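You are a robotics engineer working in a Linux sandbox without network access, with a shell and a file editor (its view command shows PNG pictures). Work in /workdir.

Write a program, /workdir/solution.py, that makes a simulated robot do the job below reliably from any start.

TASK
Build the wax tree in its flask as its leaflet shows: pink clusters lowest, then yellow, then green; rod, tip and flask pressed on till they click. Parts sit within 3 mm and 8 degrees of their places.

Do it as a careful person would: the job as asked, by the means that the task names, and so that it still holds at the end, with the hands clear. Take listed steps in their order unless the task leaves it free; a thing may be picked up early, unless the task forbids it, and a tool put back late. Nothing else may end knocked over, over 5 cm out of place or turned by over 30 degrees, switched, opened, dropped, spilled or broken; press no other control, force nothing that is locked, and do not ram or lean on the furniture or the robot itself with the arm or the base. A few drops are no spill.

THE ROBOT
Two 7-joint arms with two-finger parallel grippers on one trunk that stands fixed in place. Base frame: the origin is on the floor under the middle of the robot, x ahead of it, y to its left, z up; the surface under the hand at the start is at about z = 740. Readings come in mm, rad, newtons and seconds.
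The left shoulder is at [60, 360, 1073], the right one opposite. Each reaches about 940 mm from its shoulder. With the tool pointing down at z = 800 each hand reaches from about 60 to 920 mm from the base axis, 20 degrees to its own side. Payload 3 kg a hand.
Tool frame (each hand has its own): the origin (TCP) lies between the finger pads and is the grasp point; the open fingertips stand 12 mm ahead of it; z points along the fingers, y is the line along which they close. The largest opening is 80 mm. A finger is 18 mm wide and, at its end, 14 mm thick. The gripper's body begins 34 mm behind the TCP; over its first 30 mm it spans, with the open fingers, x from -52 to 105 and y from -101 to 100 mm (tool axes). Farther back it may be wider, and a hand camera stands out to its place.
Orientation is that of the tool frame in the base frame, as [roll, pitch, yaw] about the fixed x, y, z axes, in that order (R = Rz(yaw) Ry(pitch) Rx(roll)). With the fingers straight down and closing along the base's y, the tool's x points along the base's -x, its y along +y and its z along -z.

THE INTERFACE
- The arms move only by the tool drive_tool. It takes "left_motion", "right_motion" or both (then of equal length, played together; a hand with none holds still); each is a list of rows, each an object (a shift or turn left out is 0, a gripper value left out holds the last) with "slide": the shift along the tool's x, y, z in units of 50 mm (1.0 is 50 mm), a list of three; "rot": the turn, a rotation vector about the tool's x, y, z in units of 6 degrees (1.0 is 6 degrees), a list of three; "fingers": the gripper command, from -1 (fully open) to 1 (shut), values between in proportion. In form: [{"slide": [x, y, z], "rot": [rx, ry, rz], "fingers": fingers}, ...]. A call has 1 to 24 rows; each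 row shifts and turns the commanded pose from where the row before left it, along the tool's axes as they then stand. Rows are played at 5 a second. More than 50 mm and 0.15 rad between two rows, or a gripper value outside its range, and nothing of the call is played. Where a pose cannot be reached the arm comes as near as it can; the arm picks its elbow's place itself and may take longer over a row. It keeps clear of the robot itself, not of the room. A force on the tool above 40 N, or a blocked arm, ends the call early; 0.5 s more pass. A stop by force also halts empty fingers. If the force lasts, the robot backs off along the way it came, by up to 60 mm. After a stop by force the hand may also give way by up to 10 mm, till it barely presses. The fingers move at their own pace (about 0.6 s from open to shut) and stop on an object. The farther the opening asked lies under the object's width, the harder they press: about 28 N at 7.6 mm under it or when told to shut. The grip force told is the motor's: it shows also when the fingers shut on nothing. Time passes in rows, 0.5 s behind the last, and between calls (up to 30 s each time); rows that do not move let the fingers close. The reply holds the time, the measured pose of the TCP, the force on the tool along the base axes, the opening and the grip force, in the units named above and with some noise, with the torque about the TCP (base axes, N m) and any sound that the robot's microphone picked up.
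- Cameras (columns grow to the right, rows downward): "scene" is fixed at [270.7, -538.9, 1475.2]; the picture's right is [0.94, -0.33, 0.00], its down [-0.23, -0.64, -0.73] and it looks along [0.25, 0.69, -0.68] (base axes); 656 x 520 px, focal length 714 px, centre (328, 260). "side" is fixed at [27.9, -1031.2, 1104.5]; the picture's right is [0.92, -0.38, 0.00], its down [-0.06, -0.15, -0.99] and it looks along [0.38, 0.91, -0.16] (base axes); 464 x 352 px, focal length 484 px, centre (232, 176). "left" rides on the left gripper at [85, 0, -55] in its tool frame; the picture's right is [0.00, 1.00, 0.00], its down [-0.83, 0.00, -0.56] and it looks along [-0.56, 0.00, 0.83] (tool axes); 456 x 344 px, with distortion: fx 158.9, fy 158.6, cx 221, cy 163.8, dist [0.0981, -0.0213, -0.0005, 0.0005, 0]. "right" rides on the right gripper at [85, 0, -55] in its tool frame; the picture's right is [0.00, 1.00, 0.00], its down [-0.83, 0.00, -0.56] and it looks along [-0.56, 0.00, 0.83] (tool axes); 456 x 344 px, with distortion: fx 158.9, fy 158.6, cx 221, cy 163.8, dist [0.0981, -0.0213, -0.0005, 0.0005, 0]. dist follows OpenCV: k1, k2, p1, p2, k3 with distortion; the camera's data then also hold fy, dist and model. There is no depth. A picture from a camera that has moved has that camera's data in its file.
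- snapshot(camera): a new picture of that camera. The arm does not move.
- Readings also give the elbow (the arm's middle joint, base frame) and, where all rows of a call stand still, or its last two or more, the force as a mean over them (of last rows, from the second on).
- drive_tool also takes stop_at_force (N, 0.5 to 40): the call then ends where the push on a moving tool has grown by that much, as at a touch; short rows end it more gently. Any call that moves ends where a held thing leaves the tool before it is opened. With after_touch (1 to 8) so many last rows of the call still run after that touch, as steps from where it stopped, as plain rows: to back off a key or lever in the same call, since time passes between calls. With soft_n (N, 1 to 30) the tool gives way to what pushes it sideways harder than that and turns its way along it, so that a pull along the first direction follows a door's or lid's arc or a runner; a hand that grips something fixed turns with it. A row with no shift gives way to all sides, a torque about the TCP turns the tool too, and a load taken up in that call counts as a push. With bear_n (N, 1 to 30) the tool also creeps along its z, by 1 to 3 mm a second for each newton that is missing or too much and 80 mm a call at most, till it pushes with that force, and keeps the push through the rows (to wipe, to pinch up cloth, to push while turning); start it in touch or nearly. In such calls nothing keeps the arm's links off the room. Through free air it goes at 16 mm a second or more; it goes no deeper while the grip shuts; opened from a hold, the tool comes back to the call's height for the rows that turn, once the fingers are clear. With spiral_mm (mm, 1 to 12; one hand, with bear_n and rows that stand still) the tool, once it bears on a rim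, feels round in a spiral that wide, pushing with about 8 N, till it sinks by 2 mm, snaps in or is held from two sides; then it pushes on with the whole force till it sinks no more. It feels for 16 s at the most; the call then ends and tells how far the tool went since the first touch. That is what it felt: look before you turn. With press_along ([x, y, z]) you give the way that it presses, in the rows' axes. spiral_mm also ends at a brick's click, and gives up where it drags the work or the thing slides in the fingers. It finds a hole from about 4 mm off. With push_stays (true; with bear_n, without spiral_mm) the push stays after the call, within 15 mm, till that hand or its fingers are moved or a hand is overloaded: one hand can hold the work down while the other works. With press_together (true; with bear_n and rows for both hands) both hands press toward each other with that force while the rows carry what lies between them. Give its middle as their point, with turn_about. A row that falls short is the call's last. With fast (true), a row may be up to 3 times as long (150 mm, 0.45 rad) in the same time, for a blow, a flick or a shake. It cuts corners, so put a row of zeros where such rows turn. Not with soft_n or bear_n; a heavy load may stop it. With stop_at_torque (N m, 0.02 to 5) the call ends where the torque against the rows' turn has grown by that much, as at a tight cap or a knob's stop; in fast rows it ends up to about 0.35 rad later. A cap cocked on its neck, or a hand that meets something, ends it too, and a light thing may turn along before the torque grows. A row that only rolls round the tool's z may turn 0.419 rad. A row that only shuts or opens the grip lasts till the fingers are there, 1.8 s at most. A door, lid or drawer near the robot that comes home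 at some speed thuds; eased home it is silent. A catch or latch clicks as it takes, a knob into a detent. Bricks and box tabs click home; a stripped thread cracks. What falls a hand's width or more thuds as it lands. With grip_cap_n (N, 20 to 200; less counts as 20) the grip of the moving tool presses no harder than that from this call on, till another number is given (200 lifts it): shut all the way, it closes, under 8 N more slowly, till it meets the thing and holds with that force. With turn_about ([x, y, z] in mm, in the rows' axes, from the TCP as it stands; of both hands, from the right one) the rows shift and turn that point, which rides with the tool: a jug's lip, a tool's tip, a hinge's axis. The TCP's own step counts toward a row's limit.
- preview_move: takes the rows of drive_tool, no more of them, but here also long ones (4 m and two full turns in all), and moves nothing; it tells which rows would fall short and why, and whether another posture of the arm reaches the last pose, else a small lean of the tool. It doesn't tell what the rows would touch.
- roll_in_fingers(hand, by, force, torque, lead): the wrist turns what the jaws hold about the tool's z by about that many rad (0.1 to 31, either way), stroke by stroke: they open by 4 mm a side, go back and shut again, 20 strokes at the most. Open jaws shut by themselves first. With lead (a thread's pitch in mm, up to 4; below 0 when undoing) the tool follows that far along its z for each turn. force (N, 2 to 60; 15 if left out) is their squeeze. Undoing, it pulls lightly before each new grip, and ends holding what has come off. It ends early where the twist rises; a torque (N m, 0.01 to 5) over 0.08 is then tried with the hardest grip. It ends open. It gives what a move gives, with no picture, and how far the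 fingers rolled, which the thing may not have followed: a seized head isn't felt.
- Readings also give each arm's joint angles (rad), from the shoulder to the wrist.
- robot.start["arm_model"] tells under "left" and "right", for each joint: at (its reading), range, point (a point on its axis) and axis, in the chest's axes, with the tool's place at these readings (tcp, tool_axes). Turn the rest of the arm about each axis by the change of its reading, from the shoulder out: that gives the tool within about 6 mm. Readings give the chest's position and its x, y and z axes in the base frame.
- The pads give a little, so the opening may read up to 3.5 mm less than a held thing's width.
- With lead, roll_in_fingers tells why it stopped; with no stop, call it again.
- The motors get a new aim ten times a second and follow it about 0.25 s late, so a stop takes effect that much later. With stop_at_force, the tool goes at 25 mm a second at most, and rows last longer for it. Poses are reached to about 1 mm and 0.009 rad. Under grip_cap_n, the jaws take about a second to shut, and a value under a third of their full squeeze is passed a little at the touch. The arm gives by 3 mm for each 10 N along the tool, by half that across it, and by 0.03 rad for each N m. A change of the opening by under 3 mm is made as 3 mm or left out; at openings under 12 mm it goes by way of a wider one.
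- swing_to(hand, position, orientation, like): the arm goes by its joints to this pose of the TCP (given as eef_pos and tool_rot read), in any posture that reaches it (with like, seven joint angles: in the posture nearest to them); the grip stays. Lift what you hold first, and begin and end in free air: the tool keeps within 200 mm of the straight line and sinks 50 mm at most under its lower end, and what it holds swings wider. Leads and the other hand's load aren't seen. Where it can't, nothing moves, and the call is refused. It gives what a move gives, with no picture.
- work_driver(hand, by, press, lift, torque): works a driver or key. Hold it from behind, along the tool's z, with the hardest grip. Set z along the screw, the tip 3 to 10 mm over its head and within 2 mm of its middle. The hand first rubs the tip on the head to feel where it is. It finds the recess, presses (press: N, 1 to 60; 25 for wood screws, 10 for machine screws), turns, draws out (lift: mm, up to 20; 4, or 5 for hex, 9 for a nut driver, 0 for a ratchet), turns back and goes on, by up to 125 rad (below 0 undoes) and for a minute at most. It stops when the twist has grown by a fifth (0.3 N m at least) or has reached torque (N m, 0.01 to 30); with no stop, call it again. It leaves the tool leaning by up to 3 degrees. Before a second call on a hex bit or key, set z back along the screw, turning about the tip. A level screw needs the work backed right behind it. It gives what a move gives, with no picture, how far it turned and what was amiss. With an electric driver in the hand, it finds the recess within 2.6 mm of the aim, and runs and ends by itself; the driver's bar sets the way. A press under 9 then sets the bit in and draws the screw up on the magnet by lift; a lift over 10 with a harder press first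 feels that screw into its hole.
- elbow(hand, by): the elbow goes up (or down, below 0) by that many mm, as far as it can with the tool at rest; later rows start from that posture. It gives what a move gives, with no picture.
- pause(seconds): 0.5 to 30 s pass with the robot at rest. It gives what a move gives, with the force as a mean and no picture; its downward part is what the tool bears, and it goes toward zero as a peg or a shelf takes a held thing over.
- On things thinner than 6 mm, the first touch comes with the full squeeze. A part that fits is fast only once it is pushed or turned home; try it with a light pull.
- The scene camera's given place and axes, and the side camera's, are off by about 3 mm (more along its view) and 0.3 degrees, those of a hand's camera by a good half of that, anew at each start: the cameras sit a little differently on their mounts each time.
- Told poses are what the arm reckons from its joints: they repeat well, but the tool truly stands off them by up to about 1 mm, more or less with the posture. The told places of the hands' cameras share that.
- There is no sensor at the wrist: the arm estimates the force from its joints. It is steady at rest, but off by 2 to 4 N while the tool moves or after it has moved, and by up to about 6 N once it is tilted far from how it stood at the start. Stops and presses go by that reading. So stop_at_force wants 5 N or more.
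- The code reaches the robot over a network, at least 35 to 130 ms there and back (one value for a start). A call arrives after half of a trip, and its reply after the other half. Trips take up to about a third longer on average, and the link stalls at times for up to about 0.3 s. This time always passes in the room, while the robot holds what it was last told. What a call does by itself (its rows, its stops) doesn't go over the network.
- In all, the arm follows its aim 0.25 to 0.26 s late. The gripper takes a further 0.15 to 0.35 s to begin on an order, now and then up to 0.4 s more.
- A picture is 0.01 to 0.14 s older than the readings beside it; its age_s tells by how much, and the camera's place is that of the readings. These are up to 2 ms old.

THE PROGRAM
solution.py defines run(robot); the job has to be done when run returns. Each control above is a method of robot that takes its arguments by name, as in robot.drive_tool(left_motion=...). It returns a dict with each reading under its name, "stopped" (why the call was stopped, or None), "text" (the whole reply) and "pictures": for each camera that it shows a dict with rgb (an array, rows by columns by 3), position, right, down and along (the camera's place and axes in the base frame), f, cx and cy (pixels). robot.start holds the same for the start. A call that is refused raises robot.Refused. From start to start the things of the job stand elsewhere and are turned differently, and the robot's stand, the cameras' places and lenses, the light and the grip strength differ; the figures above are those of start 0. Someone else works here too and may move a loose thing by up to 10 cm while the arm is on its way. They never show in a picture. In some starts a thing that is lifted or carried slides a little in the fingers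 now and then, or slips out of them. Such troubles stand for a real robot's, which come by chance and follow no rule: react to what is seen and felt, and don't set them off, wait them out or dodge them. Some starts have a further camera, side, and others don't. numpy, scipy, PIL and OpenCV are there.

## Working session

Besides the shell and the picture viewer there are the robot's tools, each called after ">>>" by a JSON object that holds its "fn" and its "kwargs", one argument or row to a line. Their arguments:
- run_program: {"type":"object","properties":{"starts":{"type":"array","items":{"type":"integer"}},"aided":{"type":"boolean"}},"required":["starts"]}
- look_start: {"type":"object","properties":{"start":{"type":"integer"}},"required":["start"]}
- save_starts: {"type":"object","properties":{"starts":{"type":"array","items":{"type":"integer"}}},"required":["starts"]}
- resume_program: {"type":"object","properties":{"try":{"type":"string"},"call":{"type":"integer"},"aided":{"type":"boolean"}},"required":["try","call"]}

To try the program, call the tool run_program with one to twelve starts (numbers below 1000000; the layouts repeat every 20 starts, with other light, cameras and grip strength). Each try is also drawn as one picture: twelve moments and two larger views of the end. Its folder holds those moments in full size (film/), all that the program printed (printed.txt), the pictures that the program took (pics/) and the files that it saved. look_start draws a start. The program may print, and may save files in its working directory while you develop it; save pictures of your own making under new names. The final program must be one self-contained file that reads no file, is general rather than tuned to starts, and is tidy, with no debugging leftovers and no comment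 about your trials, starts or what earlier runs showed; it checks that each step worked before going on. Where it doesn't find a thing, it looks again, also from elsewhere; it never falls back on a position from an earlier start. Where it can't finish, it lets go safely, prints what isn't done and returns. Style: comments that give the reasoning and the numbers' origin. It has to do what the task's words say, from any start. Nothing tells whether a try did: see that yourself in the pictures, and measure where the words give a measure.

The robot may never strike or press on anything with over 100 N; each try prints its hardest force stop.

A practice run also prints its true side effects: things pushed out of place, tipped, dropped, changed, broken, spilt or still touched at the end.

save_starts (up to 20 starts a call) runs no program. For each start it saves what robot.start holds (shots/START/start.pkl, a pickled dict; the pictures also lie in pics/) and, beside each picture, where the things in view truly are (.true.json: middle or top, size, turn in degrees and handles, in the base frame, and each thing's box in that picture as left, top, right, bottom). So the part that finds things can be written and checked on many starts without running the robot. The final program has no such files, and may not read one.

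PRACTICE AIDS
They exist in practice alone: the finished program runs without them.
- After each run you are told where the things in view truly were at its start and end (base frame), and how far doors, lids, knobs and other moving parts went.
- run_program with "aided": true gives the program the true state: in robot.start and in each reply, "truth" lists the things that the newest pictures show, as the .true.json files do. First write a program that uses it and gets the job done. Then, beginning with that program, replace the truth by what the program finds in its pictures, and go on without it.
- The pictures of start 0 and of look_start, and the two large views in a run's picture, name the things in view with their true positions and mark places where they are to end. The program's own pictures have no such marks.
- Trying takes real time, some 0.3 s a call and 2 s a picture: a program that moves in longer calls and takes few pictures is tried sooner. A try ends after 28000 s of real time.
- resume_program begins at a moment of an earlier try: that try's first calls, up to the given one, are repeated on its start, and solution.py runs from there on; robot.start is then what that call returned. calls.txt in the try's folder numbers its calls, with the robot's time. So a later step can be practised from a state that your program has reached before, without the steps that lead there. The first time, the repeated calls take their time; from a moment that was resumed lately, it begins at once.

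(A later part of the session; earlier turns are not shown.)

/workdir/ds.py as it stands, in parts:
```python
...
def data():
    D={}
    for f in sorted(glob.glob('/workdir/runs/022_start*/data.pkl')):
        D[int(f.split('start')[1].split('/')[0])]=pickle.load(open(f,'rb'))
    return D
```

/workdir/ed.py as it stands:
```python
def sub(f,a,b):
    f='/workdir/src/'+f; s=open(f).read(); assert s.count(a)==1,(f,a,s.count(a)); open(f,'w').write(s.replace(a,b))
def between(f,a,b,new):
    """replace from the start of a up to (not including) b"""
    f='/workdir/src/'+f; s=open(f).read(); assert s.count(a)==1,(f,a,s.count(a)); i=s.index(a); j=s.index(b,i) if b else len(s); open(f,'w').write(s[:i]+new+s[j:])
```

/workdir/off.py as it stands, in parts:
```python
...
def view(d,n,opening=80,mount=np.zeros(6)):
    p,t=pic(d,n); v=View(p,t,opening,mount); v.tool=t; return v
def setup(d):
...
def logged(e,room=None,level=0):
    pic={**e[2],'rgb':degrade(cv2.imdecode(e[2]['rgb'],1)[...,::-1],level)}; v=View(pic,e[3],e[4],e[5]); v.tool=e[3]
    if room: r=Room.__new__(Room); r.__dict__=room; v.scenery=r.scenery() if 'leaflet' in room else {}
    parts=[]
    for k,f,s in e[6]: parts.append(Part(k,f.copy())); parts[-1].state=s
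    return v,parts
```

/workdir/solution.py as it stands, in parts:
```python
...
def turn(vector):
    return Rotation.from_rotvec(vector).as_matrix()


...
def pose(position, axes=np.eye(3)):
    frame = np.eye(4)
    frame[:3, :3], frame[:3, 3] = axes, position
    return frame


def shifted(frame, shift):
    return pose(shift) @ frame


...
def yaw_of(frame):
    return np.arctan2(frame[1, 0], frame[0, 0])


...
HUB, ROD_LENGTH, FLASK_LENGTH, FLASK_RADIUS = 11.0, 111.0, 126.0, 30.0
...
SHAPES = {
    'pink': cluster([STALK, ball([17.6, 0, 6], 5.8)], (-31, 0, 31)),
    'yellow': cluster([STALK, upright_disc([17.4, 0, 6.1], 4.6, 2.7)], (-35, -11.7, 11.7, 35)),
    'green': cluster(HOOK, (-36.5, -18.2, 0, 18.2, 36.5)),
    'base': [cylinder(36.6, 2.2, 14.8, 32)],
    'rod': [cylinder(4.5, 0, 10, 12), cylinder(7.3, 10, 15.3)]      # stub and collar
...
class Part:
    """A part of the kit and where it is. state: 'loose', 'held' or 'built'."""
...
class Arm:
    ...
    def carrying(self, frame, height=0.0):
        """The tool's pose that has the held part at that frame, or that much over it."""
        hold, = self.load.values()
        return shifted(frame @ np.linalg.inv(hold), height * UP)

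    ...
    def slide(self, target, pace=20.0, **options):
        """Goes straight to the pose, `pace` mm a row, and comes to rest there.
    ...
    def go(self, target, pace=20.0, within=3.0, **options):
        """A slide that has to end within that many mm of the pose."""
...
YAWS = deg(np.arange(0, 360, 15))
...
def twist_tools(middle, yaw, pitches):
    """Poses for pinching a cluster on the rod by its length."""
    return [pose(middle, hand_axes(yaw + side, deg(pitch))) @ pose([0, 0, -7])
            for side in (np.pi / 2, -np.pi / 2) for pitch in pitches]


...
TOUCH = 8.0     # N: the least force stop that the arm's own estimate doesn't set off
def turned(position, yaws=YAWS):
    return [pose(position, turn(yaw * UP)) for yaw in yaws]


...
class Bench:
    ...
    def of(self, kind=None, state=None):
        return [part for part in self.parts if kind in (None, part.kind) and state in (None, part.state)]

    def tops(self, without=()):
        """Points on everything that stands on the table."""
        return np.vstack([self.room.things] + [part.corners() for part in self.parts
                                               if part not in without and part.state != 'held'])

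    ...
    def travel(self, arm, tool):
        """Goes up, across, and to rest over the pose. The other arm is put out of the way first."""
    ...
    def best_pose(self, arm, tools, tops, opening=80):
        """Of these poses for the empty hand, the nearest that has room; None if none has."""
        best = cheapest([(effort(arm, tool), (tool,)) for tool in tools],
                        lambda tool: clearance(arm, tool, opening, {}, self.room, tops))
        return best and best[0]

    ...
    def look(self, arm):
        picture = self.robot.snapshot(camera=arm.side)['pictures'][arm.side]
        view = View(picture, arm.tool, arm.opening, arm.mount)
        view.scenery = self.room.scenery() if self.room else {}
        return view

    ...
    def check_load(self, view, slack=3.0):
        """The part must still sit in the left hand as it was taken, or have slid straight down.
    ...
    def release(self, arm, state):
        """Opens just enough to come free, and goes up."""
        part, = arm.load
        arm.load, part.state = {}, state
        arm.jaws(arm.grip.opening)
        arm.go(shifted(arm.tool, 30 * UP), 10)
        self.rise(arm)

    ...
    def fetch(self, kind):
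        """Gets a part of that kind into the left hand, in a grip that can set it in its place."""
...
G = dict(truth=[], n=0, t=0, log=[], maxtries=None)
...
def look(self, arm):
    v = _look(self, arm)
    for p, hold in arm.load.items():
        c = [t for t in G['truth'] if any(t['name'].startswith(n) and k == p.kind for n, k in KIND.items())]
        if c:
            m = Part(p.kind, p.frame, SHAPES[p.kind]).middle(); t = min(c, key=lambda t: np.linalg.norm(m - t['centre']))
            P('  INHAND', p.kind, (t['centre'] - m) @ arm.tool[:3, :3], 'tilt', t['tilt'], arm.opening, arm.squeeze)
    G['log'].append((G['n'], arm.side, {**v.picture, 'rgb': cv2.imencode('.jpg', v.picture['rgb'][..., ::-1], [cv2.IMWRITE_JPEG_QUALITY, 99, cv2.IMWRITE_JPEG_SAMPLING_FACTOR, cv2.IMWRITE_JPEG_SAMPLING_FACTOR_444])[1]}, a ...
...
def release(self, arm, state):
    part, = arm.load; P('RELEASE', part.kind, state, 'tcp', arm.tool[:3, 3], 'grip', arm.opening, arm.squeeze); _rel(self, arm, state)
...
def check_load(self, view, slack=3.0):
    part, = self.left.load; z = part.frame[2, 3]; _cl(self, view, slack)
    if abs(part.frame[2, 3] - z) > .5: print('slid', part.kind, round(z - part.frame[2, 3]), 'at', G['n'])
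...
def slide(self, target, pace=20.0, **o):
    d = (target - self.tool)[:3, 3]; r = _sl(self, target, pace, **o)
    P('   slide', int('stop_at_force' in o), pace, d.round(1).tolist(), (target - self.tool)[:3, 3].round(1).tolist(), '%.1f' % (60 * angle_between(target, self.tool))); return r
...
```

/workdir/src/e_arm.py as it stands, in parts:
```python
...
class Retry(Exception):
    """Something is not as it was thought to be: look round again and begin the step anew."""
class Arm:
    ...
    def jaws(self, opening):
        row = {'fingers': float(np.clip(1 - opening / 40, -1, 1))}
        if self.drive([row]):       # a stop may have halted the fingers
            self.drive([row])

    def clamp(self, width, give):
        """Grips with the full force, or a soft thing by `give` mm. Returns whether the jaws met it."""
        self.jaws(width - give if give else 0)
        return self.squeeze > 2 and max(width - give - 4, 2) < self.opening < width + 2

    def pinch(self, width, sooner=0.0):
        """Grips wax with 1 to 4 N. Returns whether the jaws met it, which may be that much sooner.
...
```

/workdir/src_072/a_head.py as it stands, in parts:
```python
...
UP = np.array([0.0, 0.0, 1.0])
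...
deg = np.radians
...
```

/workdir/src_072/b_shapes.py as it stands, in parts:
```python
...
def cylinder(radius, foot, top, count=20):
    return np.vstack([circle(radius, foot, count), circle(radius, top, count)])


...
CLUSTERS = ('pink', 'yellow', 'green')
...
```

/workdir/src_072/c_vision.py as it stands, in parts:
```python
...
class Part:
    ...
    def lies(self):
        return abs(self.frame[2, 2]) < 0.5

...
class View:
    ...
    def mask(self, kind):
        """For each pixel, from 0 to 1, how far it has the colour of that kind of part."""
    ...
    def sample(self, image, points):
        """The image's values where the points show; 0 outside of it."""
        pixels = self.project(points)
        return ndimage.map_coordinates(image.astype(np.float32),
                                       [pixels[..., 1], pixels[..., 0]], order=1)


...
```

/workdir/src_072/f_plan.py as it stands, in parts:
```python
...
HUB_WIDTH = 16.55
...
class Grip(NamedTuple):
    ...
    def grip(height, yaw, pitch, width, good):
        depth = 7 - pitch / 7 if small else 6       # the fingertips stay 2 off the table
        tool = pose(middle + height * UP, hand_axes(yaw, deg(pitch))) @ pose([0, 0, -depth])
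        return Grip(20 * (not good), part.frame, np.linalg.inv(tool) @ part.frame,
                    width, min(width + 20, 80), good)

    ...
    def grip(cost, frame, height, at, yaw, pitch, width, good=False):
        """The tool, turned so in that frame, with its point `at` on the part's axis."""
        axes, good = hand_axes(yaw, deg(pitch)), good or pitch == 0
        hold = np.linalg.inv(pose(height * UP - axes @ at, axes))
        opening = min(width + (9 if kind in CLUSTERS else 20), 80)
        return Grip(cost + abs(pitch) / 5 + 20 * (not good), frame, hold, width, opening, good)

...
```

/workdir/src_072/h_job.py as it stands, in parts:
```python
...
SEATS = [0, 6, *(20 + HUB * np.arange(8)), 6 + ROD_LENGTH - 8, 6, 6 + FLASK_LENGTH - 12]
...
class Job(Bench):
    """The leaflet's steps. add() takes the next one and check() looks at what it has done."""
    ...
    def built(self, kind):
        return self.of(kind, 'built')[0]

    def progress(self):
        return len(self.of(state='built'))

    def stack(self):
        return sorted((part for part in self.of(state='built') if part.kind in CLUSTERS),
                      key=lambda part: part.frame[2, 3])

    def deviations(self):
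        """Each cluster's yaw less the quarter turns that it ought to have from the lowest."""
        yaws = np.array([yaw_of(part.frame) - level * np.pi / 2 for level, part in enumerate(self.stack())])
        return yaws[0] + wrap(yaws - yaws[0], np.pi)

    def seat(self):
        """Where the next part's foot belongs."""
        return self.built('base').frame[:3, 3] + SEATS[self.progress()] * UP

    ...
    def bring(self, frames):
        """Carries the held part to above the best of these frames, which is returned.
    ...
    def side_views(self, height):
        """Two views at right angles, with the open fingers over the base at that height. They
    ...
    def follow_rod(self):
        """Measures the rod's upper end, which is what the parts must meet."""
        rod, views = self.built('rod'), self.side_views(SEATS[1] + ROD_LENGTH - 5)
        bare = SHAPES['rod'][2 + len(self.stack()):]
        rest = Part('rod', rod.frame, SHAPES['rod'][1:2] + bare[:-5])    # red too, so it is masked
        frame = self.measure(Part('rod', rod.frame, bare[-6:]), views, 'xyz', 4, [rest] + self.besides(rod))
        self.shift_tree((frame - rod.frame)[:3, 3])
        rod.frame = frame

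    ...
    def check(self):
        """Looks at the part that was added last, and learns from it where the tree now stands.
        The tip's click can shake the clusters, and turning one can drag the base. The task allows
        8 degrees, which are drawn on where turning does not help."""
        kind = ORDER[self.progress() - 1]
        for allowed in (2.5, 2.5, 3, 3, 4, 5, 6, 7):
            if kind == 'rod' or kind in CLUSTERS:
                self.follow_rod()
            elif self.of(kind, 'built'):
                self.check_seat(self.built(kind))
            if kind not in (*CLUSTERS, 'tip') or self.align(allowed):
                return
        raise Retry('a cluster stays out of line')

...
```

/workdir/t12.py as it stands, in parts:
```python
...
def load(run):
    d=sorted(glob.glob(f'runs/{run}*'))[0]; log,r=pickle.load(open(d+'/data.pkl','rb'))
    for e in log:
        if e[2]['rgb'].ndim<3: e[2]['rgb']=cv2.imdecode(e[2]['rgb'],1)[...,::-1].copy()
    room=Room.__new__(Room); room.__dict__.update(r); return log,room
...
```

>>> {"fn": "run_program", "kwargs": {
  "starts": [1026],
  "aided": true
}}

```text
start 1026: the program ran to its end; ended at 833 s after 669 calls; force stops 0; side effects: none; picture: runs/074_start1026/film.png
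truly, at the start (base frame, mm): sprue base middle [514.0, -51.0, 748.0], turned -122.0 degrees; bead cluster middle [799.0, 232.0, 746.0], turned -118.0 degrees; bead cluster middle [503.0, 46.0, 746.0], turned -137.0 degrees; disc cluster middle [492.0, 261.0, 746.0], turned 123.0 degrees; disc cluster middle [642.0, 26.0, 746.0], turned -57.0 degrees; earring cluster middle [828.0, 171.0, 746.0], turned -175.0 degrees; earring cluster middle [610.0, 153.0, 746.0], turned -51.0 degrees; earring cluster middle [721.0, 381.0, 746.0], turned 164.0 degrees; earring cluster middle [597.0, 305.0, 746.0], turned 21.0 degrees; flask sleeve middle [648.0, -65.0, 757.0], turned -34.0 degrees; sprue rod middle [755.0, 20.0, 805.0], turned -90.0 degrees; wax tip middle [743.0, 201.0, 747.0], turned -24.0 degrees; casting flask middle [790.0, -120.0, 770.0], turned 11.0 degrees; hatch panel middle [740.0, -263.0, 786.0], turned 180.0 degrees; end plate middle [608.0, -280.0, 753.0], turned -90.0 degrees; barrel panel middle [740.0, -305.0, 786.0], turned 0.0 degrees
truly, at the end (base frame, mm): sprue base middle [514.0, -51.0, 748.0], turned -122.0 degrees; bead cluster middle [799.0, 232.0, 746.0], turned -118.0 degrees; bead cluster middle [503.0, 46.0, 746.0], turned -137.0 degrees; disc cluster middle [492.0, 261.0, 746.0], turned 123.0 degrees; disc cluster middle [642.0, 26.0, 746.0], turned -57.0 degrees; earring cluster middle [826.0, 173.0, 746.0], turned -174.0 degrees; earring cluster middle [610.0, 153.0, 746.0], turned -51.0 degrees; earring cluster middle [721.0, 381.0, 746.0], turned 164.0 degrees; earring cluster middle [597.0, 305.0, 746.0], turned 21.0 degrees; flask sleeve middle [648.0, -65.0, 757.0], turned -34.0 degrees; sprue rod middle [755.0, 20.0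, 805.0], turned -90.0 degrees; wax tip middle [743.0, 201.0, 747.0], turned -24.0 degrees; casting flask middle [790.0, -120.0, 770.0], turned 11.0 degrees; wax tree leaflet middle [984.0, 88.0, 873.0], turned -91.0 degrees; bearing bush middle [508.0, -425.0, 748.0], turned -90.0 degrees; hatch panel middle [740.0, -263.0, 786.0], turned 180.0 degrees
26 0 0 True 16.2 2.2 calls 37 [828.0, 172.0, 761.0] -175.0 0 [47.0, 29.0, 12.0]
26 -2 0 True 16.1 3.4 calls 40 [829.0, 172.0, 761.0] -174.0 0 [47.0, 29.0, 12.0]
26 2 0 True 17.9 2.5 calls 25 [830.0, 171.0, 764.0] -175.0 19 [47.0, 29.0, 12.0]
26 0 -1 True 18.5 2.0 calls 19 [828.0, 170.0, 763.0] -176.0 10 [47.0, 29.0, 12.0]
32 0 0 True 16.1 2.6 calls 37 [826.0, 170.0, 760.0] -176.0 0 [47.0, 29.0, 12.0]
32 -2 0 True 16.4 1.2 calls 34 [827.0, 171.0, 760.0] -176.0 0 [47.0, 29.0, 12.0]
32 2 0 True 16.1 2.4 calls 40 [827.0, 171.0, 762.0] -176.0 0 [47.0, 29.0, 12.0]
32 -4 0 True 16.4 1.5 calls 34 [826.0, 171.0, 761.0] -175.0 0 [47.0, 29.0, 12.0]
32 4 0 True 16.1 2.4 calls 40 [827.0, 172.0, 761.0] -175.0 0 [47.0, 29.0, 12.0]
32 0 -1.5 True 16.4 0.8 calls 34 [826.0, 171.0, 760.0] -175.0 0 [47.0, 29.0, 12.0]
32 0 1.5 True 16.1 2.5 calls 40 [826.0, 172.0, 762.0] -174.0 0 [47.0, 29.0, 12.0]
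38 0 0 True 16.4 0.7 calls 34 [825.0, 172.0, 761.0] -175.0 1 [47.0, 29.0, 12.0]
38 2 0 True 16.2 2.9 calls 40 [826.0, 173.0, 760.0] -175.0 1 [47.0, 29.0, 12.0]
38 -2 0 True 16.2 1.2 calls 34 [826.0, 173.0, 762.0] -174.0 1 [47.0, 29.0, 12.0]

[669 833s] cpu 13
```

```bash
cd /workdir && cat > p_tmp.py <<'E'
from ed import *
between('f_plan.py',"            # Only the pads' corners go down between the fans.","    elif kind == 'flask' and part.lies():",
'''            # Only the pads' corners go down between the fans. At 32 degrees that leaves 4 mm either
            # way to the green hooks, which would crack in the jaws, so there it is the last resort.
            for off, pitch in itertools.product((0,) if kind == 'green' else (0, 12, -12), (26, 32, 38)):
                cost = (25 if kind == 'green' else 4) + (abs(off) + abs(pitch - 32)) / 3
                yield grip(cost, part.frame, 7.3, (-5.5, 0, 12), yaw + deg(off), pitch, HUB_WIDTH)
''')
between('g_bench.py',"        # Taken as a whole, both rubber parts","            arm.jaws(grip.opening)\n            raise Retry(f'the jaws missed",
'''        if part.kind in CLUSTERS:       # on their way to a hub the jaws may meet the fans
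            met = arm.pinch(grip.width, sooner=4 * (grip.width == HUB_WIDTH))
        else:
            # Taken as a whole, both rubber parts push back with 6 N or more when squeezed by so much.
            give = {'base': 8, 'sleeve': 0.38 * grip.width}.get(part.kind, 0) if grip.width > 10 else 0
            met = arm.clamp(grip.width, give)
        if not met:
''')
E
python3 p_tmp.py; ./mk.sh; ls -la runs/0[56]*/data.pkl runs/071*/data.pkl | wc -l
cat > t51.py <<'E'
from off import *
import pickle
from multiprocessing import Pool
def score(v,end,kind): return float(v.sample(v.mask(kind),cylinder(7.5,-2,1)+end).mean())
def one(f):
    log,room=pickle.load(open(f,'rb')); out=[]; prev=None
    for e in log:
        b=[(k,fr) for k,fr,s in e[6] if s=='built']
        rod=[fr for k,fr in b if k=='rod']; cl=sorted([(fr[2,3],k) for k,fr in b if k in CLUSTERS])
        if not rod or not cl or any(k=='tip' for k,_ in b) or e[4]<70 or any(s=='held' for _,_,s in e[6]): prev=None; continue
        end=rod[0][:3,3]+111*UP
        if np.linalg.norm(e[3][:2,3]-end[:2])>4: prev=None; continue
        v,_=logged(e,room); s=score(v,end,cl[-1][1])
        if prev is not None: out.append((min(s,prev),max(s,prev),len(cl),f.split('/')[1],e[0])); prev=None
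        else: prev=s
    return out
if __name__=='__main__':
    fs=sorted(glob.glob('runs/053*/data.pkl')+glob.glob('runs/060*/data.pkl')+glob.glob('runs/071*/data.pkl'))
    R=sum(Pool(4).map(one,fs),[])
    for n in range(1,9):
        r=sorted((x for x in R if x[2]==n),reverse=True); print(n,len(r),[(round(a,2),round(b,2)) for a,b,*_ in r[:4]],'max single %.2f'%max(x[1] for x in r))
    d='runs/072_start1022'; m=setup(d)
    for n in (517,523,563,569): print(n,score(view(d,n,80,m),np.array([451,-31,857.]),'green'))
E
timeout 550 python3 t51.py
```

```text
45
1 33 [(0.14, 0.15), (0.13, 0.14), (0.12, 0.13), (0.12, 0.15)] max single 0.16
2 40 [(0.13, 0.14), (0.13, 0.13), (0.12, 0.13), (0.12, 0.16)] max single 0.16
3 42 [(0.01, 0.01), (0.0, 0.04), (0.0, 0.0), (0.0, 0.12)] max single 0.12
4 41 [(0.01, 0.01), (0.0, 0.0), (0.0, 0.01), (0.0, 0.03)] max single 0.03
5 43 [(0.0, 0.0), (0.0, 0.05), (0.0, 0.14), (0.0, 0.13)] max single 0.14
6 46 [(0.0, 0.08), (0.0, 0.0), (0.0, 0.1), (0.0, 0.14)] max single 0.14
7 40 [(0.0, 0.0), (0.0, 0.0), (0.0, 0.0), (0.0, 0.13)] max single 0.13
8 38 [(0.02, 0.06), (0.01, 0.07), (0.01, 0.08), (0.0, 0.1)] max single 0.19
517 0.0
523 0.0
563 0.8414514660835266
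569 0.7384176254272461
```

```bash
cd /workdir && cat > p_tmp.py <<'E'
from ed import *
between('h_job.py',"    def follow_rod(self):","        bare = SHAPES['rod']",
'''    def ease_down(self, part, end):
        """Levels a cluster that hangs cocked on the rod's end, with a fingertip on either fan."""
        arm, tools = self.left, twist_tools(end, yaw_of(part.frame), (0,))
        tool = self.best_pose(arm, tools, self.tops(self.of(state='built')), 18)
        if tool is None:
            raise Retry('the hand has no room at the tree')
        self.travel(arm, tool)
        arm.jaws(18)        # the rod passes between the fingers
        arm.go(shifted(tool, 25 * UP), within=0.8, stop_at_force=TOUCH)
        arm.slide(tool, 1, stop_at_force=6)

    def follow_rod(self):
        """Measures the rod's upper end, which is what the parts must meet. A ring round that end
        has the last cluster's colour by 0.7 or more if it hangs there, and else by 0.2 at most."""
        rod, views = self.built('rod'), self.side_views(SEATS[1] + ROD_LENGTH - 5)
        end = rod.frame[:3, 3] + ROD_LENGTH * UP
        for top in self.stack()[-1:]:
            if all(view.sample(view.mask(top.kind), cylinder(7.5, -2, 1) + end).mean() > 0.4
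                   for view in views):
                print(f'The {top.kind} cluster hangs on the end of the rod.')
                self.ease_down(top, end)
                views = self.side_views(SEATS[1] + ROD_LENGTH - 5)
''')
E
python3 p_tmp.py
cat > e12.py <<'E'

G['tail'] = 40
def thread(self, kind):
    if G['n'] > 1300 or time.time() - T0 > 1200: raise RuntimeError('enough')
    arm, part, level = self.left, self.fetch(kind), len(self.stack())
    yaws = self.deviations().mean() + level * np.pi / 2 + np.array([0, np.pi]) if level else YAWS
    frame = self.bring(turned(self.built('rod').frame[:3, 3] + (ROD_LENGTH - 10) * UP, yaws))
    self.check_load(self.look(arm), 5)
    tilt = deg((20, 25, 15)[(level + int(frame[0, 3])) % 3]); high = 4 + level % 2
    y = arm.carrying(frame)[:3, 1]; mid = frame[:3, 3]
    cocked = pose(mid, turn(tilt * y)) @ shifted(frame, -mid)
    arm.go(arm.carrying(cocked, 18), within=0.5, stop_at_force=TOUCH)
    arm.go(arm.carrying(cocked, high), 3, within=1.0, stop_at_force=TOUCH)
    part.frame = pose(self.seat(), frame[:3, :3])
    self.release(arm, 'built'); top(self, 'released %d tilt %.0f' % (level, np.degrees(tilt)))
def top(self, tag):
    self.look(self.left); foot = self.built('rod').frame[:2, 3]
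    T = sorted((t for t in G['truth'] if 'cluster' in t['name'] and np.linalg.norm(np.array(t['centre'][:2]) - foot) < 9), key=lambda t: t['centre'][2])
    print(tag, G['n'], [(t['centre'][2], t['yaw'], t['tilt']) for t in T[-1:]])
Job.thread = thread
_ed = Job.ease_down
def ease_down(self, part, end):
    _ed(self, part, end); z = self.left.tool[2, 3]; top(self, '   eased to %.1f' % z)
Job.ease_down = ease_down
ORDER = ORDER[:10]
T0 = time.time()
E
./mk.sh dev && cat e12.py >> solution.py && python3 -m py_compile solution.py
```

```text
(no output)
```

>>> {"fn": "run_program", "kwargs": {
  "starts": [1022,404,405],
  "aided": true
}}

```text
start 1022: the program ran to its end; ended at 37 s after 29 calls; force stops 0; side effects: none; picture: runs/075_start1022/film.png
truly, at the start (base frame, mm): sprue base middle [408.0, -88.0, 748.0], turned -1.0 degrees; bead cluster middle [518.0, 177.0, 746.0], turned 97.0 degrees; bead cluster middle [523.0, 456.0, 746.0], turned 37.0 degrees; disc cluster middle [609.0, 358.0, 746.0], turned -169.0 degrees; disc cluster middle [343.0, 26.0, 746.0], turned 82.0 degrees; earring cluster middle [542.0, 265.0, 746.0], turned 105.0 degrees; earring cluster middle [442.0, 269.0, 746.0], turned -10.0 degrees; earring cluster middle [524.0, 393.0, 746.0], turned -174.0 degrees; earring cluster middle [411.0, 208.0, 746.0], turned -102.0 degrees; flask sleeve middle [507.0, 78.0, 757.0], turned 31.0 degrees; sprue rod middle [605.0, 70.0, 805.0], turned -90.0 degrees; wax tip middle [442.0, 342.0, 747.0], turned -50.0 degrees; casting flask middle [621.0, -110.0, 770.0], turned -129.0 degrees; hatch panel middle [590.0, -213.0, 786.0], turned 180.0 degrees; barrel panel middle [590.0, -255.0, 786.0], turned 0.0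 degrees; barrel panel middle [590.0, -293.0, 786.0], turned 0.0 degrees
truly, at the end (base frame, mm): sprue base middle [408.0, -88.0, 748.0], turned -1.0 degrees; bead cluster middle [518.0, 177.0, 746.0], turned 97.0 degrees; bead cluster middle [523.0, 456.0, 746.0], turned 37.0 degrees; disc cluster middle [609.0, 358.0, 746.0], turned -169.0 degrees; disc cluster middle [343.0, 26.0, 746.0], turned 82.0 degrees; earring cluster middle [542.0, 265.0, 746.0], turned 105.0 degrees; earring cluster middle [442.0, 269.0, 746.0], turned -10.0 degrees; earring cluster middle [524.0, 393.0, 746.0], turned -174.0 degrees; earring cluster middle [411.0, 208.0, 746.0], turned -102.0 degrees; flask sleeve middle [507.0, 78.0, 757.0], turned 31.0 degrees; sprue rod middle [605.0, 70.0, 805.0], turned -90.0 degrees; wax tip middle [442.0, 342.0, 747.0], turned -50.0 degrees; casting flask middle [621.0, -110.0, 770.0], turned -129.0 degrees; wax tree leaflet middle [839.0, 128.0, 873.0], turned -95.0 degrees; bearing bush middle [358.0, -375.0, 748.0], turned -90.0 degrees; contact ring middle [415.0, -404.0, 746.0], turned -90.0 degrees
Traceback (most recent call last):
  File "solution.py", line 1869, in run
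    try: _run(Spy(robot)); verdict()
         ~~~~^^^^^^^^^^^^
  File "solution.py", line 1724, in run
    job.check()
    ~~~~~~~~~^^
  File "solution.py", line 1681, in check
    self.follow_rod()
    ~~~~~~~~~~~~~~~^^
  File "solution.py", line 1586, in follow_rod
    rod, views = self.built('rod'), self.side_views(SEATS[1] + ROD_LENGTH - 5)
                 ~~~~~~~~~~^^^^^^^
  File "solution.py", line 1443, in built
    return self.of(kind, 'built')[0]
           ~~~~~~~~~~~~~~~~~~~~~~^^^
IndexError: list index out of range

[29 37s] cpu 11

start 404: the program ran to its end; ended at 35 s after 29 calls; force stops 0; side effects: none; picture: runs/075_start404/film.png
truly, at the start (base frame, mm): sprue base middle [722.0, 251.0, 748.0], turned -166.0 degrees; bead cluster middle [566.0, 416.0, 746.0], turned 173.0 degrees; bead cluster middle [646.0, 162.0, 746.0], turned -151.0 degrees; disc cluster middle [598.0, 86.0, 746.0], turned -42.0 degrees; disc cluster middle [385.0, 266.0, 746.0], turned -99.0 degrees; earring cluster middle [648.0, 346.0, 746.0], turned 40.0 degrees; earring cluster middle [562.0, 232.0, 746.0], turned 144.0 degrees; earring cluster middle [522.0, -2.0, 746.0], turned -1.0 degrees; earring cluster middle [413.0, 116.0, 746.0], turned -90.0 degrees; flask sleeve middle [439.0, -84.0, 757.0], turned -154.0 degrees; sprue rod middle [655.0, 20.0, 805.0], turned -90.0 degrees; wax tip middle [517.0, 163.0, 747.0], turned -144.0 degrees; casting flask middle [643.0, -125.0, 770.0], turned 148.0 degrees; hatch panel middle [640.0, -263.0, 786.0], turned 180.0 degrees; barrel panel middle [640.0, -305.0, 786.0], turned 0.0 degrees; barrel panel middle [640.0, -343.0, 786.0], turned 0.0 degrees
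truly, at the end (base frame, mm): sprue base middle [722.0, 251.0, 748.0], turned -166.0 degrees; bead cluster middle [566.0, 416.0, 746.0], turned 173.0 degrees; bead cluster middle [646.0, 162.0, 746.0], turned -151.0 degrees; disc cluster middle [598.0, 86.0, 746.0], turned -42.0 degrees; disc cluster middle [385.0, 266.0, 746.0], turned -99.0 degrees; earring cluster middle [648.0, 346.0, 746.0], turned 40.0 degrees; earring cluster middle [562.0, 232.0, 746.0], turned 144.0 degrees; earring cluster middle [522.0, -2.0, 746.0], turned -1.0 degrees; earring cluster middle [413.0, 116.0, 746.0], turned -90.0 degrees; flask sleeve middle [439.0, -84.0, 757.0], turned -154.0 degrees; sprue rod middle [655.0, 20.0, 805.0], turned -90.0 degrees; wax tip middle [517.0, 163.0, 747.0], turned -144.0 degrees; casting flask middle [643.0, -125.0, 770.0], turned 148.0 degrees; wax tree leaflet middle [910.0, 184.0, 873.0], turned -90.0 degrees; bearing bush middle [408.0, -425.0, 748.0], turned -90.0 degrees; contact ring middle [465.0, -454.0, 746.0], turned -90.0 degrees
Traceback (most recent call last):
  File "solution.py", line 1869, in run
    try: _run(Spy(robot)); verdict()
         ~~~~^^^^^^^^^^^^
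  File "solution.py", line 1724, in run
    job.check()
    ~~~~~~~~~^^
  File "solution.py", line 1681, in check
    self.follow_rod()
    ~~~~~~~~~~~~~~~^^
  File "solution.py", line 1586, in follow_rod
    rod, views = self.built('rod'), self.side_views(SEATS[1] + ROD_LENGTH - 5)
                 ~~~~~~~~~~^^^^^^^
  File "solution.py", line 1443, in built
    return self.of(kind, 'built')[0]
           ~~~~~~~~~~~~~~~~~~~~~~^^^
IndexError: list index out of range

[29 35s] cpu 11

start 405: the program ran to its end; ended at 35 s after 29 calls; force stops 0; side effects: none; picture: runs/075_start405/film.png
truly, at the start (base frame, mm): sprue base middle [491.0, 181.0, 748.0], turned 155.0 degrees; bead cluster middle [451.0, 297.0, 746.0], turned -86.0 degrees; bead cluster middle [502.0, 516.0, 746.0], turned -168.0 degrees; disc cluster middle [642.0, 328.0, 746.0], turned -126.0 degrees; disc cluster middle [578.0, 24.0, 746.0], turned 143.0 degrees; earring cluster middle [593.0, 258.0, 746.0], turned 18.0 degrees; earring cluster middle [666.0, 175.0, 746.0], turned 47.0 degrees; earring cluster middle [394.0, 157.0, 746.0], turned -30.0 degrees; earring cluster middle [556.0, 325.0, 746.0], turned -177.0 degrees; flask sleeve middle [344.0, 307.0, 757.0], turned 153.0 degrees; sprue rod middle [605.0, 120.0, 805.0], turned -90.0 degrees; wax tip middle [573.0, 176.0, 747.0], turned -119.0 degrees; casting flask middle [415.0, -13.0, 770.0], turned 76.0 degrees; hatch panel middle [590.0, -163.0, 786.0], turned 180.0 degrees; barrel panel middle [590.0, -205.0, 786.0], turned 0.0 degrees; end plate middle [458.0, -180.0, 753.0], turned -90.0 degrees
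truly, at the end (base frame, mm): sprue base middle [491.0, 181.0, 748.0], turned 155.0 degrees; bead cluster middle [451.0, 297.0, 746.0], turned -86.0 degrees; bead cluster middle [502.0, 516.0, 746.0], turned -168.0 degrees; disc cluster middle [642.0, 328.0, 746.0], turned -126.0 degrees; disc cluster middle [578.0, 24.0, 746.0], turned 143.0 degrees; earring cluster middle [593.0, 258.0, 746.0], turned 18.0 degrees; earring cluster middle [666.0, 175.0, 746.0], turned 47.0 degrees; earring cluster middle [394.0, 157.0, 746.0], turned -30.0 degrees; earring cluster middle [556.0, 325.0, 746.0], turned -177.0 degrees; flask sleeve middle [344.0, 307.0, 757.0], turned 153.0 degrees; sprue rod middle [605.0, 120.0, 805.0], turned -90.0 degrees; wax tip middle [573.0, 176.0, 747.0], turned -119.0 degrees; casting flask middle [415.0, -13.0, 770.0], turned 76.0 degrees; wax tree leaflet middle [853.0, 159.0, 873.0], turned -91.0 degrees; bearing bush middle [358.0, -325.0, 748.0], turned -90.0 degrees; contact ring middle [415.0, -354.0, 746.0], turned -90.0 degrees
Traceback (most recent call last):
  File "solution.py", line 1869, in run
    try: _run(Spy(robot)); verdict()
         ~~~~^^^^^^^^^^^^
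  File "solution.py", line 1724, in run
    job.check()
    ~~~~~~~~~^^
  File "solution.py", line 1681, in check
    self.follow_rod()
    ~~~~~~~~~~~~~~~^^
  File "solution.py", line 1586, in follow_rod
    rod, views = self.built('rod'), self.side_views(SEATS[1] + ROD_LENGTH - 5)
                 ~~~~~~~~~~^^^^^^^
  File "solution.py", line 1443, in built
    return self.of(kind, 'built')[0]
           ~~~~~~~~~~~~~~~~~~~~~~^^^
IndexError: list index out of range

[29 35s] cpu 10
```

```bash
cd /workdir && cat > p_tmp.py <<'E'
from ed import *
sub('h_job.py',"        kind = ORDER[self.progress() - 1]\n","        if not self.progress():\n            return\n        kind = ORDER[self.progress() - 1]\n")
E
python3 p_tmp.py; ./mk.sh dev && cat e12.py >> solution.py && python3 -m py_compile solution.py
```

```text
(no output)
```

>>> {"fn": "run_program", "kwargs": {
  "starts": [1022,404,405],
  "aided": true
}}

```text
start 1022: the program ran to its end; ended at 1082 s after 687 calls; force stops 0; side effects: none; picture: runs/076_start1022/film.png
truly, at the start (base frame, mm): sprue base middle [408.0, -88.0, 748.0], turned -1.0 degrees; bead cluster middle [518.0, 177.0, 746.0], turned 97.0 degrees; bead cluster middle [523.0, 456.0, 746.0], turned 37.0 degrees; disc cluster middle [609.0, 358.0, 746.0], turned -169.0 degrees; disc cluster middle [343.0, 26.0, 746.0], turned 82.0 degrees; earring cluster middle [542.0, 265.0, 746.0], turned 105.0 degrees; earring cluster middle [442.0, 269.0, 746.0], turned -10.0 degrees; earring cluster middle [524.0, 393.0, 746.0], turned -174.0 degrees; earring cluster middle [411.0, 208.0, 746.0], turned -102.0 degrees; flask sleeve middle [507.0, 78.0, 757.0], turned 31.0 degrees; sprue rod middle [605.0,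 70.0, 805.0], turned -90.0 degrees; wax tip middle [442.0, 342.0, 747.0], turned -50.0 degrees; casting flask middle [621.0, -110.0, 770.0], turned -129.0 degrees; hatch panel middle [590.0, -213.0, 786.0], turned 180.0 degrees; barrel panel middle [590.0, -255.0, 786.0], turned 0.0 degrees; barrel panel middle [590.0, -293.0, 786.0], turned 0.0 degrees
truly, at the end (base frame, mm): sprue base middle [450.0, -32.0, 748.0], turned 130.0 degrees; bead cluster middle [450.0, -31.0, 776.0], turned -113.0 degrees; bead cluster middle [450.0, -31.0, 766.0], turned -23.0 degrees; disc cluster middle [450.0, -31.0, 787.0], turned 156.0 degrees; disc cluster middle [450.0, -32.0, 798.0], turned 65.0 degrees; earring cluster middle [451.0, -32.0, 821.0], turned -113.0 degrees; earring cluster middle [450.0, -32.0, 832.0], turned -22.0 degrees; earring cluster middle [450.0, -32.0, 810.0], turned -20.0 degrees; earring cluster middle [451.0, -32.0, 843.0], turned 67.0 degrees; flask sleeve middle [507.0, 78.0, 757.0], turned 31.0 degrees; sprue rod middle [450.0, -32.0, 802.0], turned -90.0 degrees; wax tip middle [442.0, 342.0, 747.0], turned -50.0 degrees; casting flask middle [621.0, -110.0, 770.0], turned -129.0 degrees; hatch panel middle [590.0, -213.0, 786.0], turned 180.0 degrees; end plate middle [458.0, -230.0, 753.0], turned -90.0 degrees; barrel panel middle [590.0, -255.0, 786.0], turned 0.0 degrees
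Step 1 (base): stopped (left hand): the held thing left the tool; the commanded pose is now the measured one.
slid rod 14 at 124
released 0 tilt 20 173 [(766.0, -23.0, 0)]
released 1 tilt 20 217 [(777.0, -114.0, 0)]
released 2 tilt 25 263 [(856.0, -174.0, 22)]
The yellow cluster hangs on the end of the rod.
   eased to 864.0 282 [(788.0, 180.0, 0)]
released 3 tilt 15 359 [(799.0, 71.0, 0)]
released 4 tilt 20 434 [(856.0, -23.0, 25)]
The green cluster hangs on the end of the rod.
   eased to 863.6 453 [(810.0, -23.0, 0)]
slid green 2 at 490
released 5 tilt 25 498 [(856.0, -113.0, 24)]
The green cluster hangs on the end of the rod.
   eased to 862.8 517 [(821.0, -112.0, 0)]
released 6 tilt 15 563 [(832.0, -21.0, 0)]
slid green 2 at 662
released 7 tilt 20 669 [(843.0, 67.0, 0)]
The tree stands in its flask.
yaws [0, 0, -1, -2, 3, 0, 1, 0] tilts [0, 0, 0, 0, 0, 0, 0, 0]
rod z746 t0 d0
[687 1082s] cpu 33

start 404: the program ran to its end; ended at 1198 s after 792 calls; force stops 0; side effects: none; picture: runs/076_start404/film.png
truly, at the start (base frame, mm): sprue base middle [722.0, 251.0, 748.0], turned -166.0 degrees; bead cluster middle [566.0, 416.0, 746.0], turned 173.0 degrees; bead cluster middle [646.0, 162.0, 746.0], turned -151.0 degrees; disc cluster middle [598.0, 86.0, 746.0], turned -42.0 degrees; disc cluster middle [385.0, 266.0, 746.0], turned -99.0 degrees; earring cluster middle [648.0, 346.0, 746.0], turned 40.0 degrees; earring cluster middle [562.0, 232.0, 746.0], turned 144.0 degrees; earring cluster middle [522.0, -2.0, 746.0], turned -1.0 degrees; earring cluster middle [413.0, 116.0, 746.0], turned -90.0 degrees; flask sleeve middle [439.0, -84.0, 757.0], turned -154.0 degrees; sprue rod middle [655.0, 20.0, 805.0], turned -90.0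 degrees; wax tip middle [517.0, 163.0, 747.0], turned -144.0 degrees; casting flask middle [643.0, -125.0, 770.0], turned 148.0 degrees; hatch panel middle [640.0, -263.0, 786.0], turned 180.0 degrees; barrel panel middle [640.0, -305.0, 786.0], turned 0.0 degrees; barrel panel middle [640.0, -343.0, 786.0], turned 0.0 degrees
truly, at the end (base frame, mm): sprue base middle [491.0, 330.0, 748.0], turned -166.0 degrees; bead cluster middle [491.0, 330.0, 766.0], turned 164.0 degrees; bead cluster middle [491.0, 330.0, 776.0], turned -106.0 degrees; disc cluster middle [491.0, 330.0, 787.0], turned -16.0 degrees; disc cluster middle [491.0, 330.0, 798.0], turned 74.0 degrees; earring cluster middle [491.0, 330.0, 810.0], turned 164.0 degrees; earring cluster middle [491.0, 329.0, 832.0], turned 166.0 degrees; earring cluster middle [490.0, 330.0, 843.0], turned -106.0 degrees; earring cluster middle [491.0, 330.0, 821.0], turned 74.0 degrees; flask sleeve middle [439.0, -84.0, 757.0], turned -154.0 degrees; sprue rod middle [491.0, 330.0, 802.0], turned -90.0 degrees; wax tip middle [517.0, 163.0, 747.0], turned -144.0 degrees; casting flask middle [643.0, -125.0, 770.0], turned 148.0 degrees; bearing bush middle [408.0, -425.0, 748.0], turned -90.0 degrees; contact ring middle [465.0, -454.0, 746.0], turned -90.0 degrees; shaft spacer middle [475.0, -398.0, 751.0], turned -90.0 degrees
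slid rod 2 at 81
released 0 tilt 25 130 [(766.0, 164.0, 0)]
released 1 tilt 15 174 [(777.0, -114.0, 0)]
released 2 tilt 15 256 [(788.0, -12.0, 0)]
released 3 tilt 20 356 [(855.0, 73.0, 20)]
The yellow cluster hangs on the end of the rod.
   eased to 862.8 377 [(799.0, 62.0, 0)]
released 4 tilt 25 463 [(856.0, 164.0, 23)]
The green cluster hangs on the end of the rod.
   eased to 875.9 481 [(856.0, 163.0, 20)]
Step 7 (green): the rod is not where it should be.
The green cluster hangs on the end of the rod.
   eased to 863.5 542 [(810.0, 153.0, 0)]
released 5 tilt 15 623 [(821.0, 74.0, 0)]
released 6 tilt 20 672 [(832.0, 166.0, 0)]
released 7 tilt 25 717 [(856.0, -109.0, 26)]
The green cluster hangs on the end of the rod.
   eased to 863.6 736 [(843.0, -111.0, 0)]
The tree stands in its flask.
yaws [0, 0, 0, 0, 0, 0, 2, 0] tilts [0, 0, 0, 0, 0, 0, 0, 0]
rod z746 t0 d0
[792 1198s] cpu 29

start 405: the program ran to its end; ended at 883 s after 599 calls; force stops 0; side effects: none; picture: runs/076_start405/film.png
truly, at the start (base frame, mm): sprue base middle [491.0, 181.0, 748.0], turned 155.0 degrees; bead cluster middle [451.0, 297.0, 746.0], turned -86.0 degrees; bead cluster middle [502.0, 516.0, 746.0], turned -168.0 degrees; disc cluster middle [642.0, 328.0, 746.0], turned -126.0 degrees; disc cluster middle [578.0, 24.0, 746.0], turned 143.0 degrees; earring cluster middle [593.0, 258.0, 746.0], turned 18.0 degrees; earring cluster middle [666.0, 175.0, 746.0], turned 47.0 degrees; earring cluster middle [394.0, 157.0, 746.0], turned -30.0 degrees; earring cluster middle [556.0, 325.0, 746.0], turned -177.0 degrees; flask sleeve middle [344.0, 307.0, 757.0], turned 153.0 degrees; sprue rod middle [605.0, 120.0, 805.0], turned -90.0 degrees;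 wax tip middle [573.0, 176.0, 747.0], turned -119.0 degrees; casting flask middle [415.0, -13.0, 770.0], turned 76.0 degrees; hatch panel middle [590.0, -163.0, 786.0], turned 180.0 degrees; barrel panel middle [590.0, -205.0, 786.0], turned 0.0 degrees; end plate middle [458.0, -180.0, 753.0], turned -90.0 degrees
truly, at the end (base frame, mm): sprue base middle [491.0, 182.0, 748.0], turned 155.0 degrees; bead cluster middle [490.0, 182.0, 776.0], turned 67.0 degrees; bead cluster middle [490.0, 182.0, 766.0], turned 157.0 degrees; disc cluster middle [490.0, 182.0, 787.0], turned -23.0 degrees; disc cluster middle [490.0, 182.0, 798.0], turned -113.0 degrees; earring cluster middle [490.0, 182.0, 832.0], turned 157.0 degrees; earring cluster middle [490.0, 182.0, 843.0], turned 68.0 degrees; earring cluster middle [490.0, 182.0, 821.0], turned 67.0 degrees; earring cluster middle [490.0, 182.0, 810.0], turned 159.0 degrees; flask sleeve middle [344.0, 307.0, 757.0], turned 153.0 degrees; sprue rod middle [491.0, 182.0, 802.0], turned -90.0 degrees; wax tip middle [573.0, 176.0, 747.0], turned -119.0 degrees; casting flask middle [415.0, -13.0, 770.0], turned 76.0 degrees; wax tree leaflet middle [853.0, 159.0, 873.0], turned -91.0 degrees; bearing bush middle [358.0, -325.0, 748.0], turned -90.0 degrees; contact ring middle [415.0, -354.0, 746.0], turned -90.0 degrees
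released 0 tilt 25 108 [(856.0, 165.0, 28)]
The pink cluster hangs on the end of the rod.
   eased to 864.4 127 [(766.0, 157.0, 0)]
released 1 tilt 15 174 [(777.0, 72.0, 0)]
released 2 tilt 15 254 [(788.0, -34.0, 0)]
released 3 tilt 20 330 [(856.0, -115.0, 21)]
The yellow cluster hangs on the end of the rod.
   eased to 863.6 349 [(799.0, -113.0, 0)]
released 4 tilt 15 396 [(810.0, 159.0, 0)]
released 5 tilt 20 438 [(856.0, 68.0, 21)]
The green cluster hangs on the end of the rod.
   eased to 863.3 458 [(821.0, 66.0, 0)]
released 6 tilt 25 501 [(832.0, 138.0, 0)]
released 7 tilt 15 581 [(843.0, 68.0, 0)]
The tree stands in its flask.
yaws [0, 0, 0, 0, 2, 0, 0, 1] tilts [0, 0, 0, 0, 0, 0, 0, 0]
rod z746 t0 d0
[599 883s] cpu 20
```

```bash
cd /workdir && cat > p_tmp.py <<'E'
from ed import *
between('h_job.py',"    def follow_rod(self):","        rest = Part('rod'",
'''    def follow_rod(self):
        """Measures the rod's upper end, which is what the parts must meet. A ring round that end
        has the last cluster's colour by 0.7 or more if it hangs there, and else by 0.2 at most."""
        rod, stack = self.built('rod'), self.stack()
        end = rod.frame[:3, 3] + ROD_LENGTH * UP
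        ring = cylinder(7.5, -2, 1) + end
        for _ in range(4):
            views = self.side_views(SEATS[1] + ROD_LENGTH - 5)
            if not stack or any(view.sample(view.mask(stack[-1].kind), ring).mean() < 0.4 for view in views):
                break
            self.ease_down(stack[-1], end)
        bare = SHAPES['rod'][2 + len(stack):]
''')
sub('h_job.py',"        arm, tools = self.left, twist_tools(end,","        print(f'The {part.kind} cluster hangs on the end of the rod.')\n        arm, tools = self.left, twist_tools(end,")
E
python3 p_tmp.py; ./mk.sh; awk 'length>108' solution.py; python3 -m pyflakes solution.py 2>&1 | head; cp solution.py solution_077.py; cp -r src src_077
```

```text
            if not stack or any(view.sample(view.mask(stack[-1].kind), ring).mean() < 0.4 for view in views):
python3.13: No module named pyflakes
```

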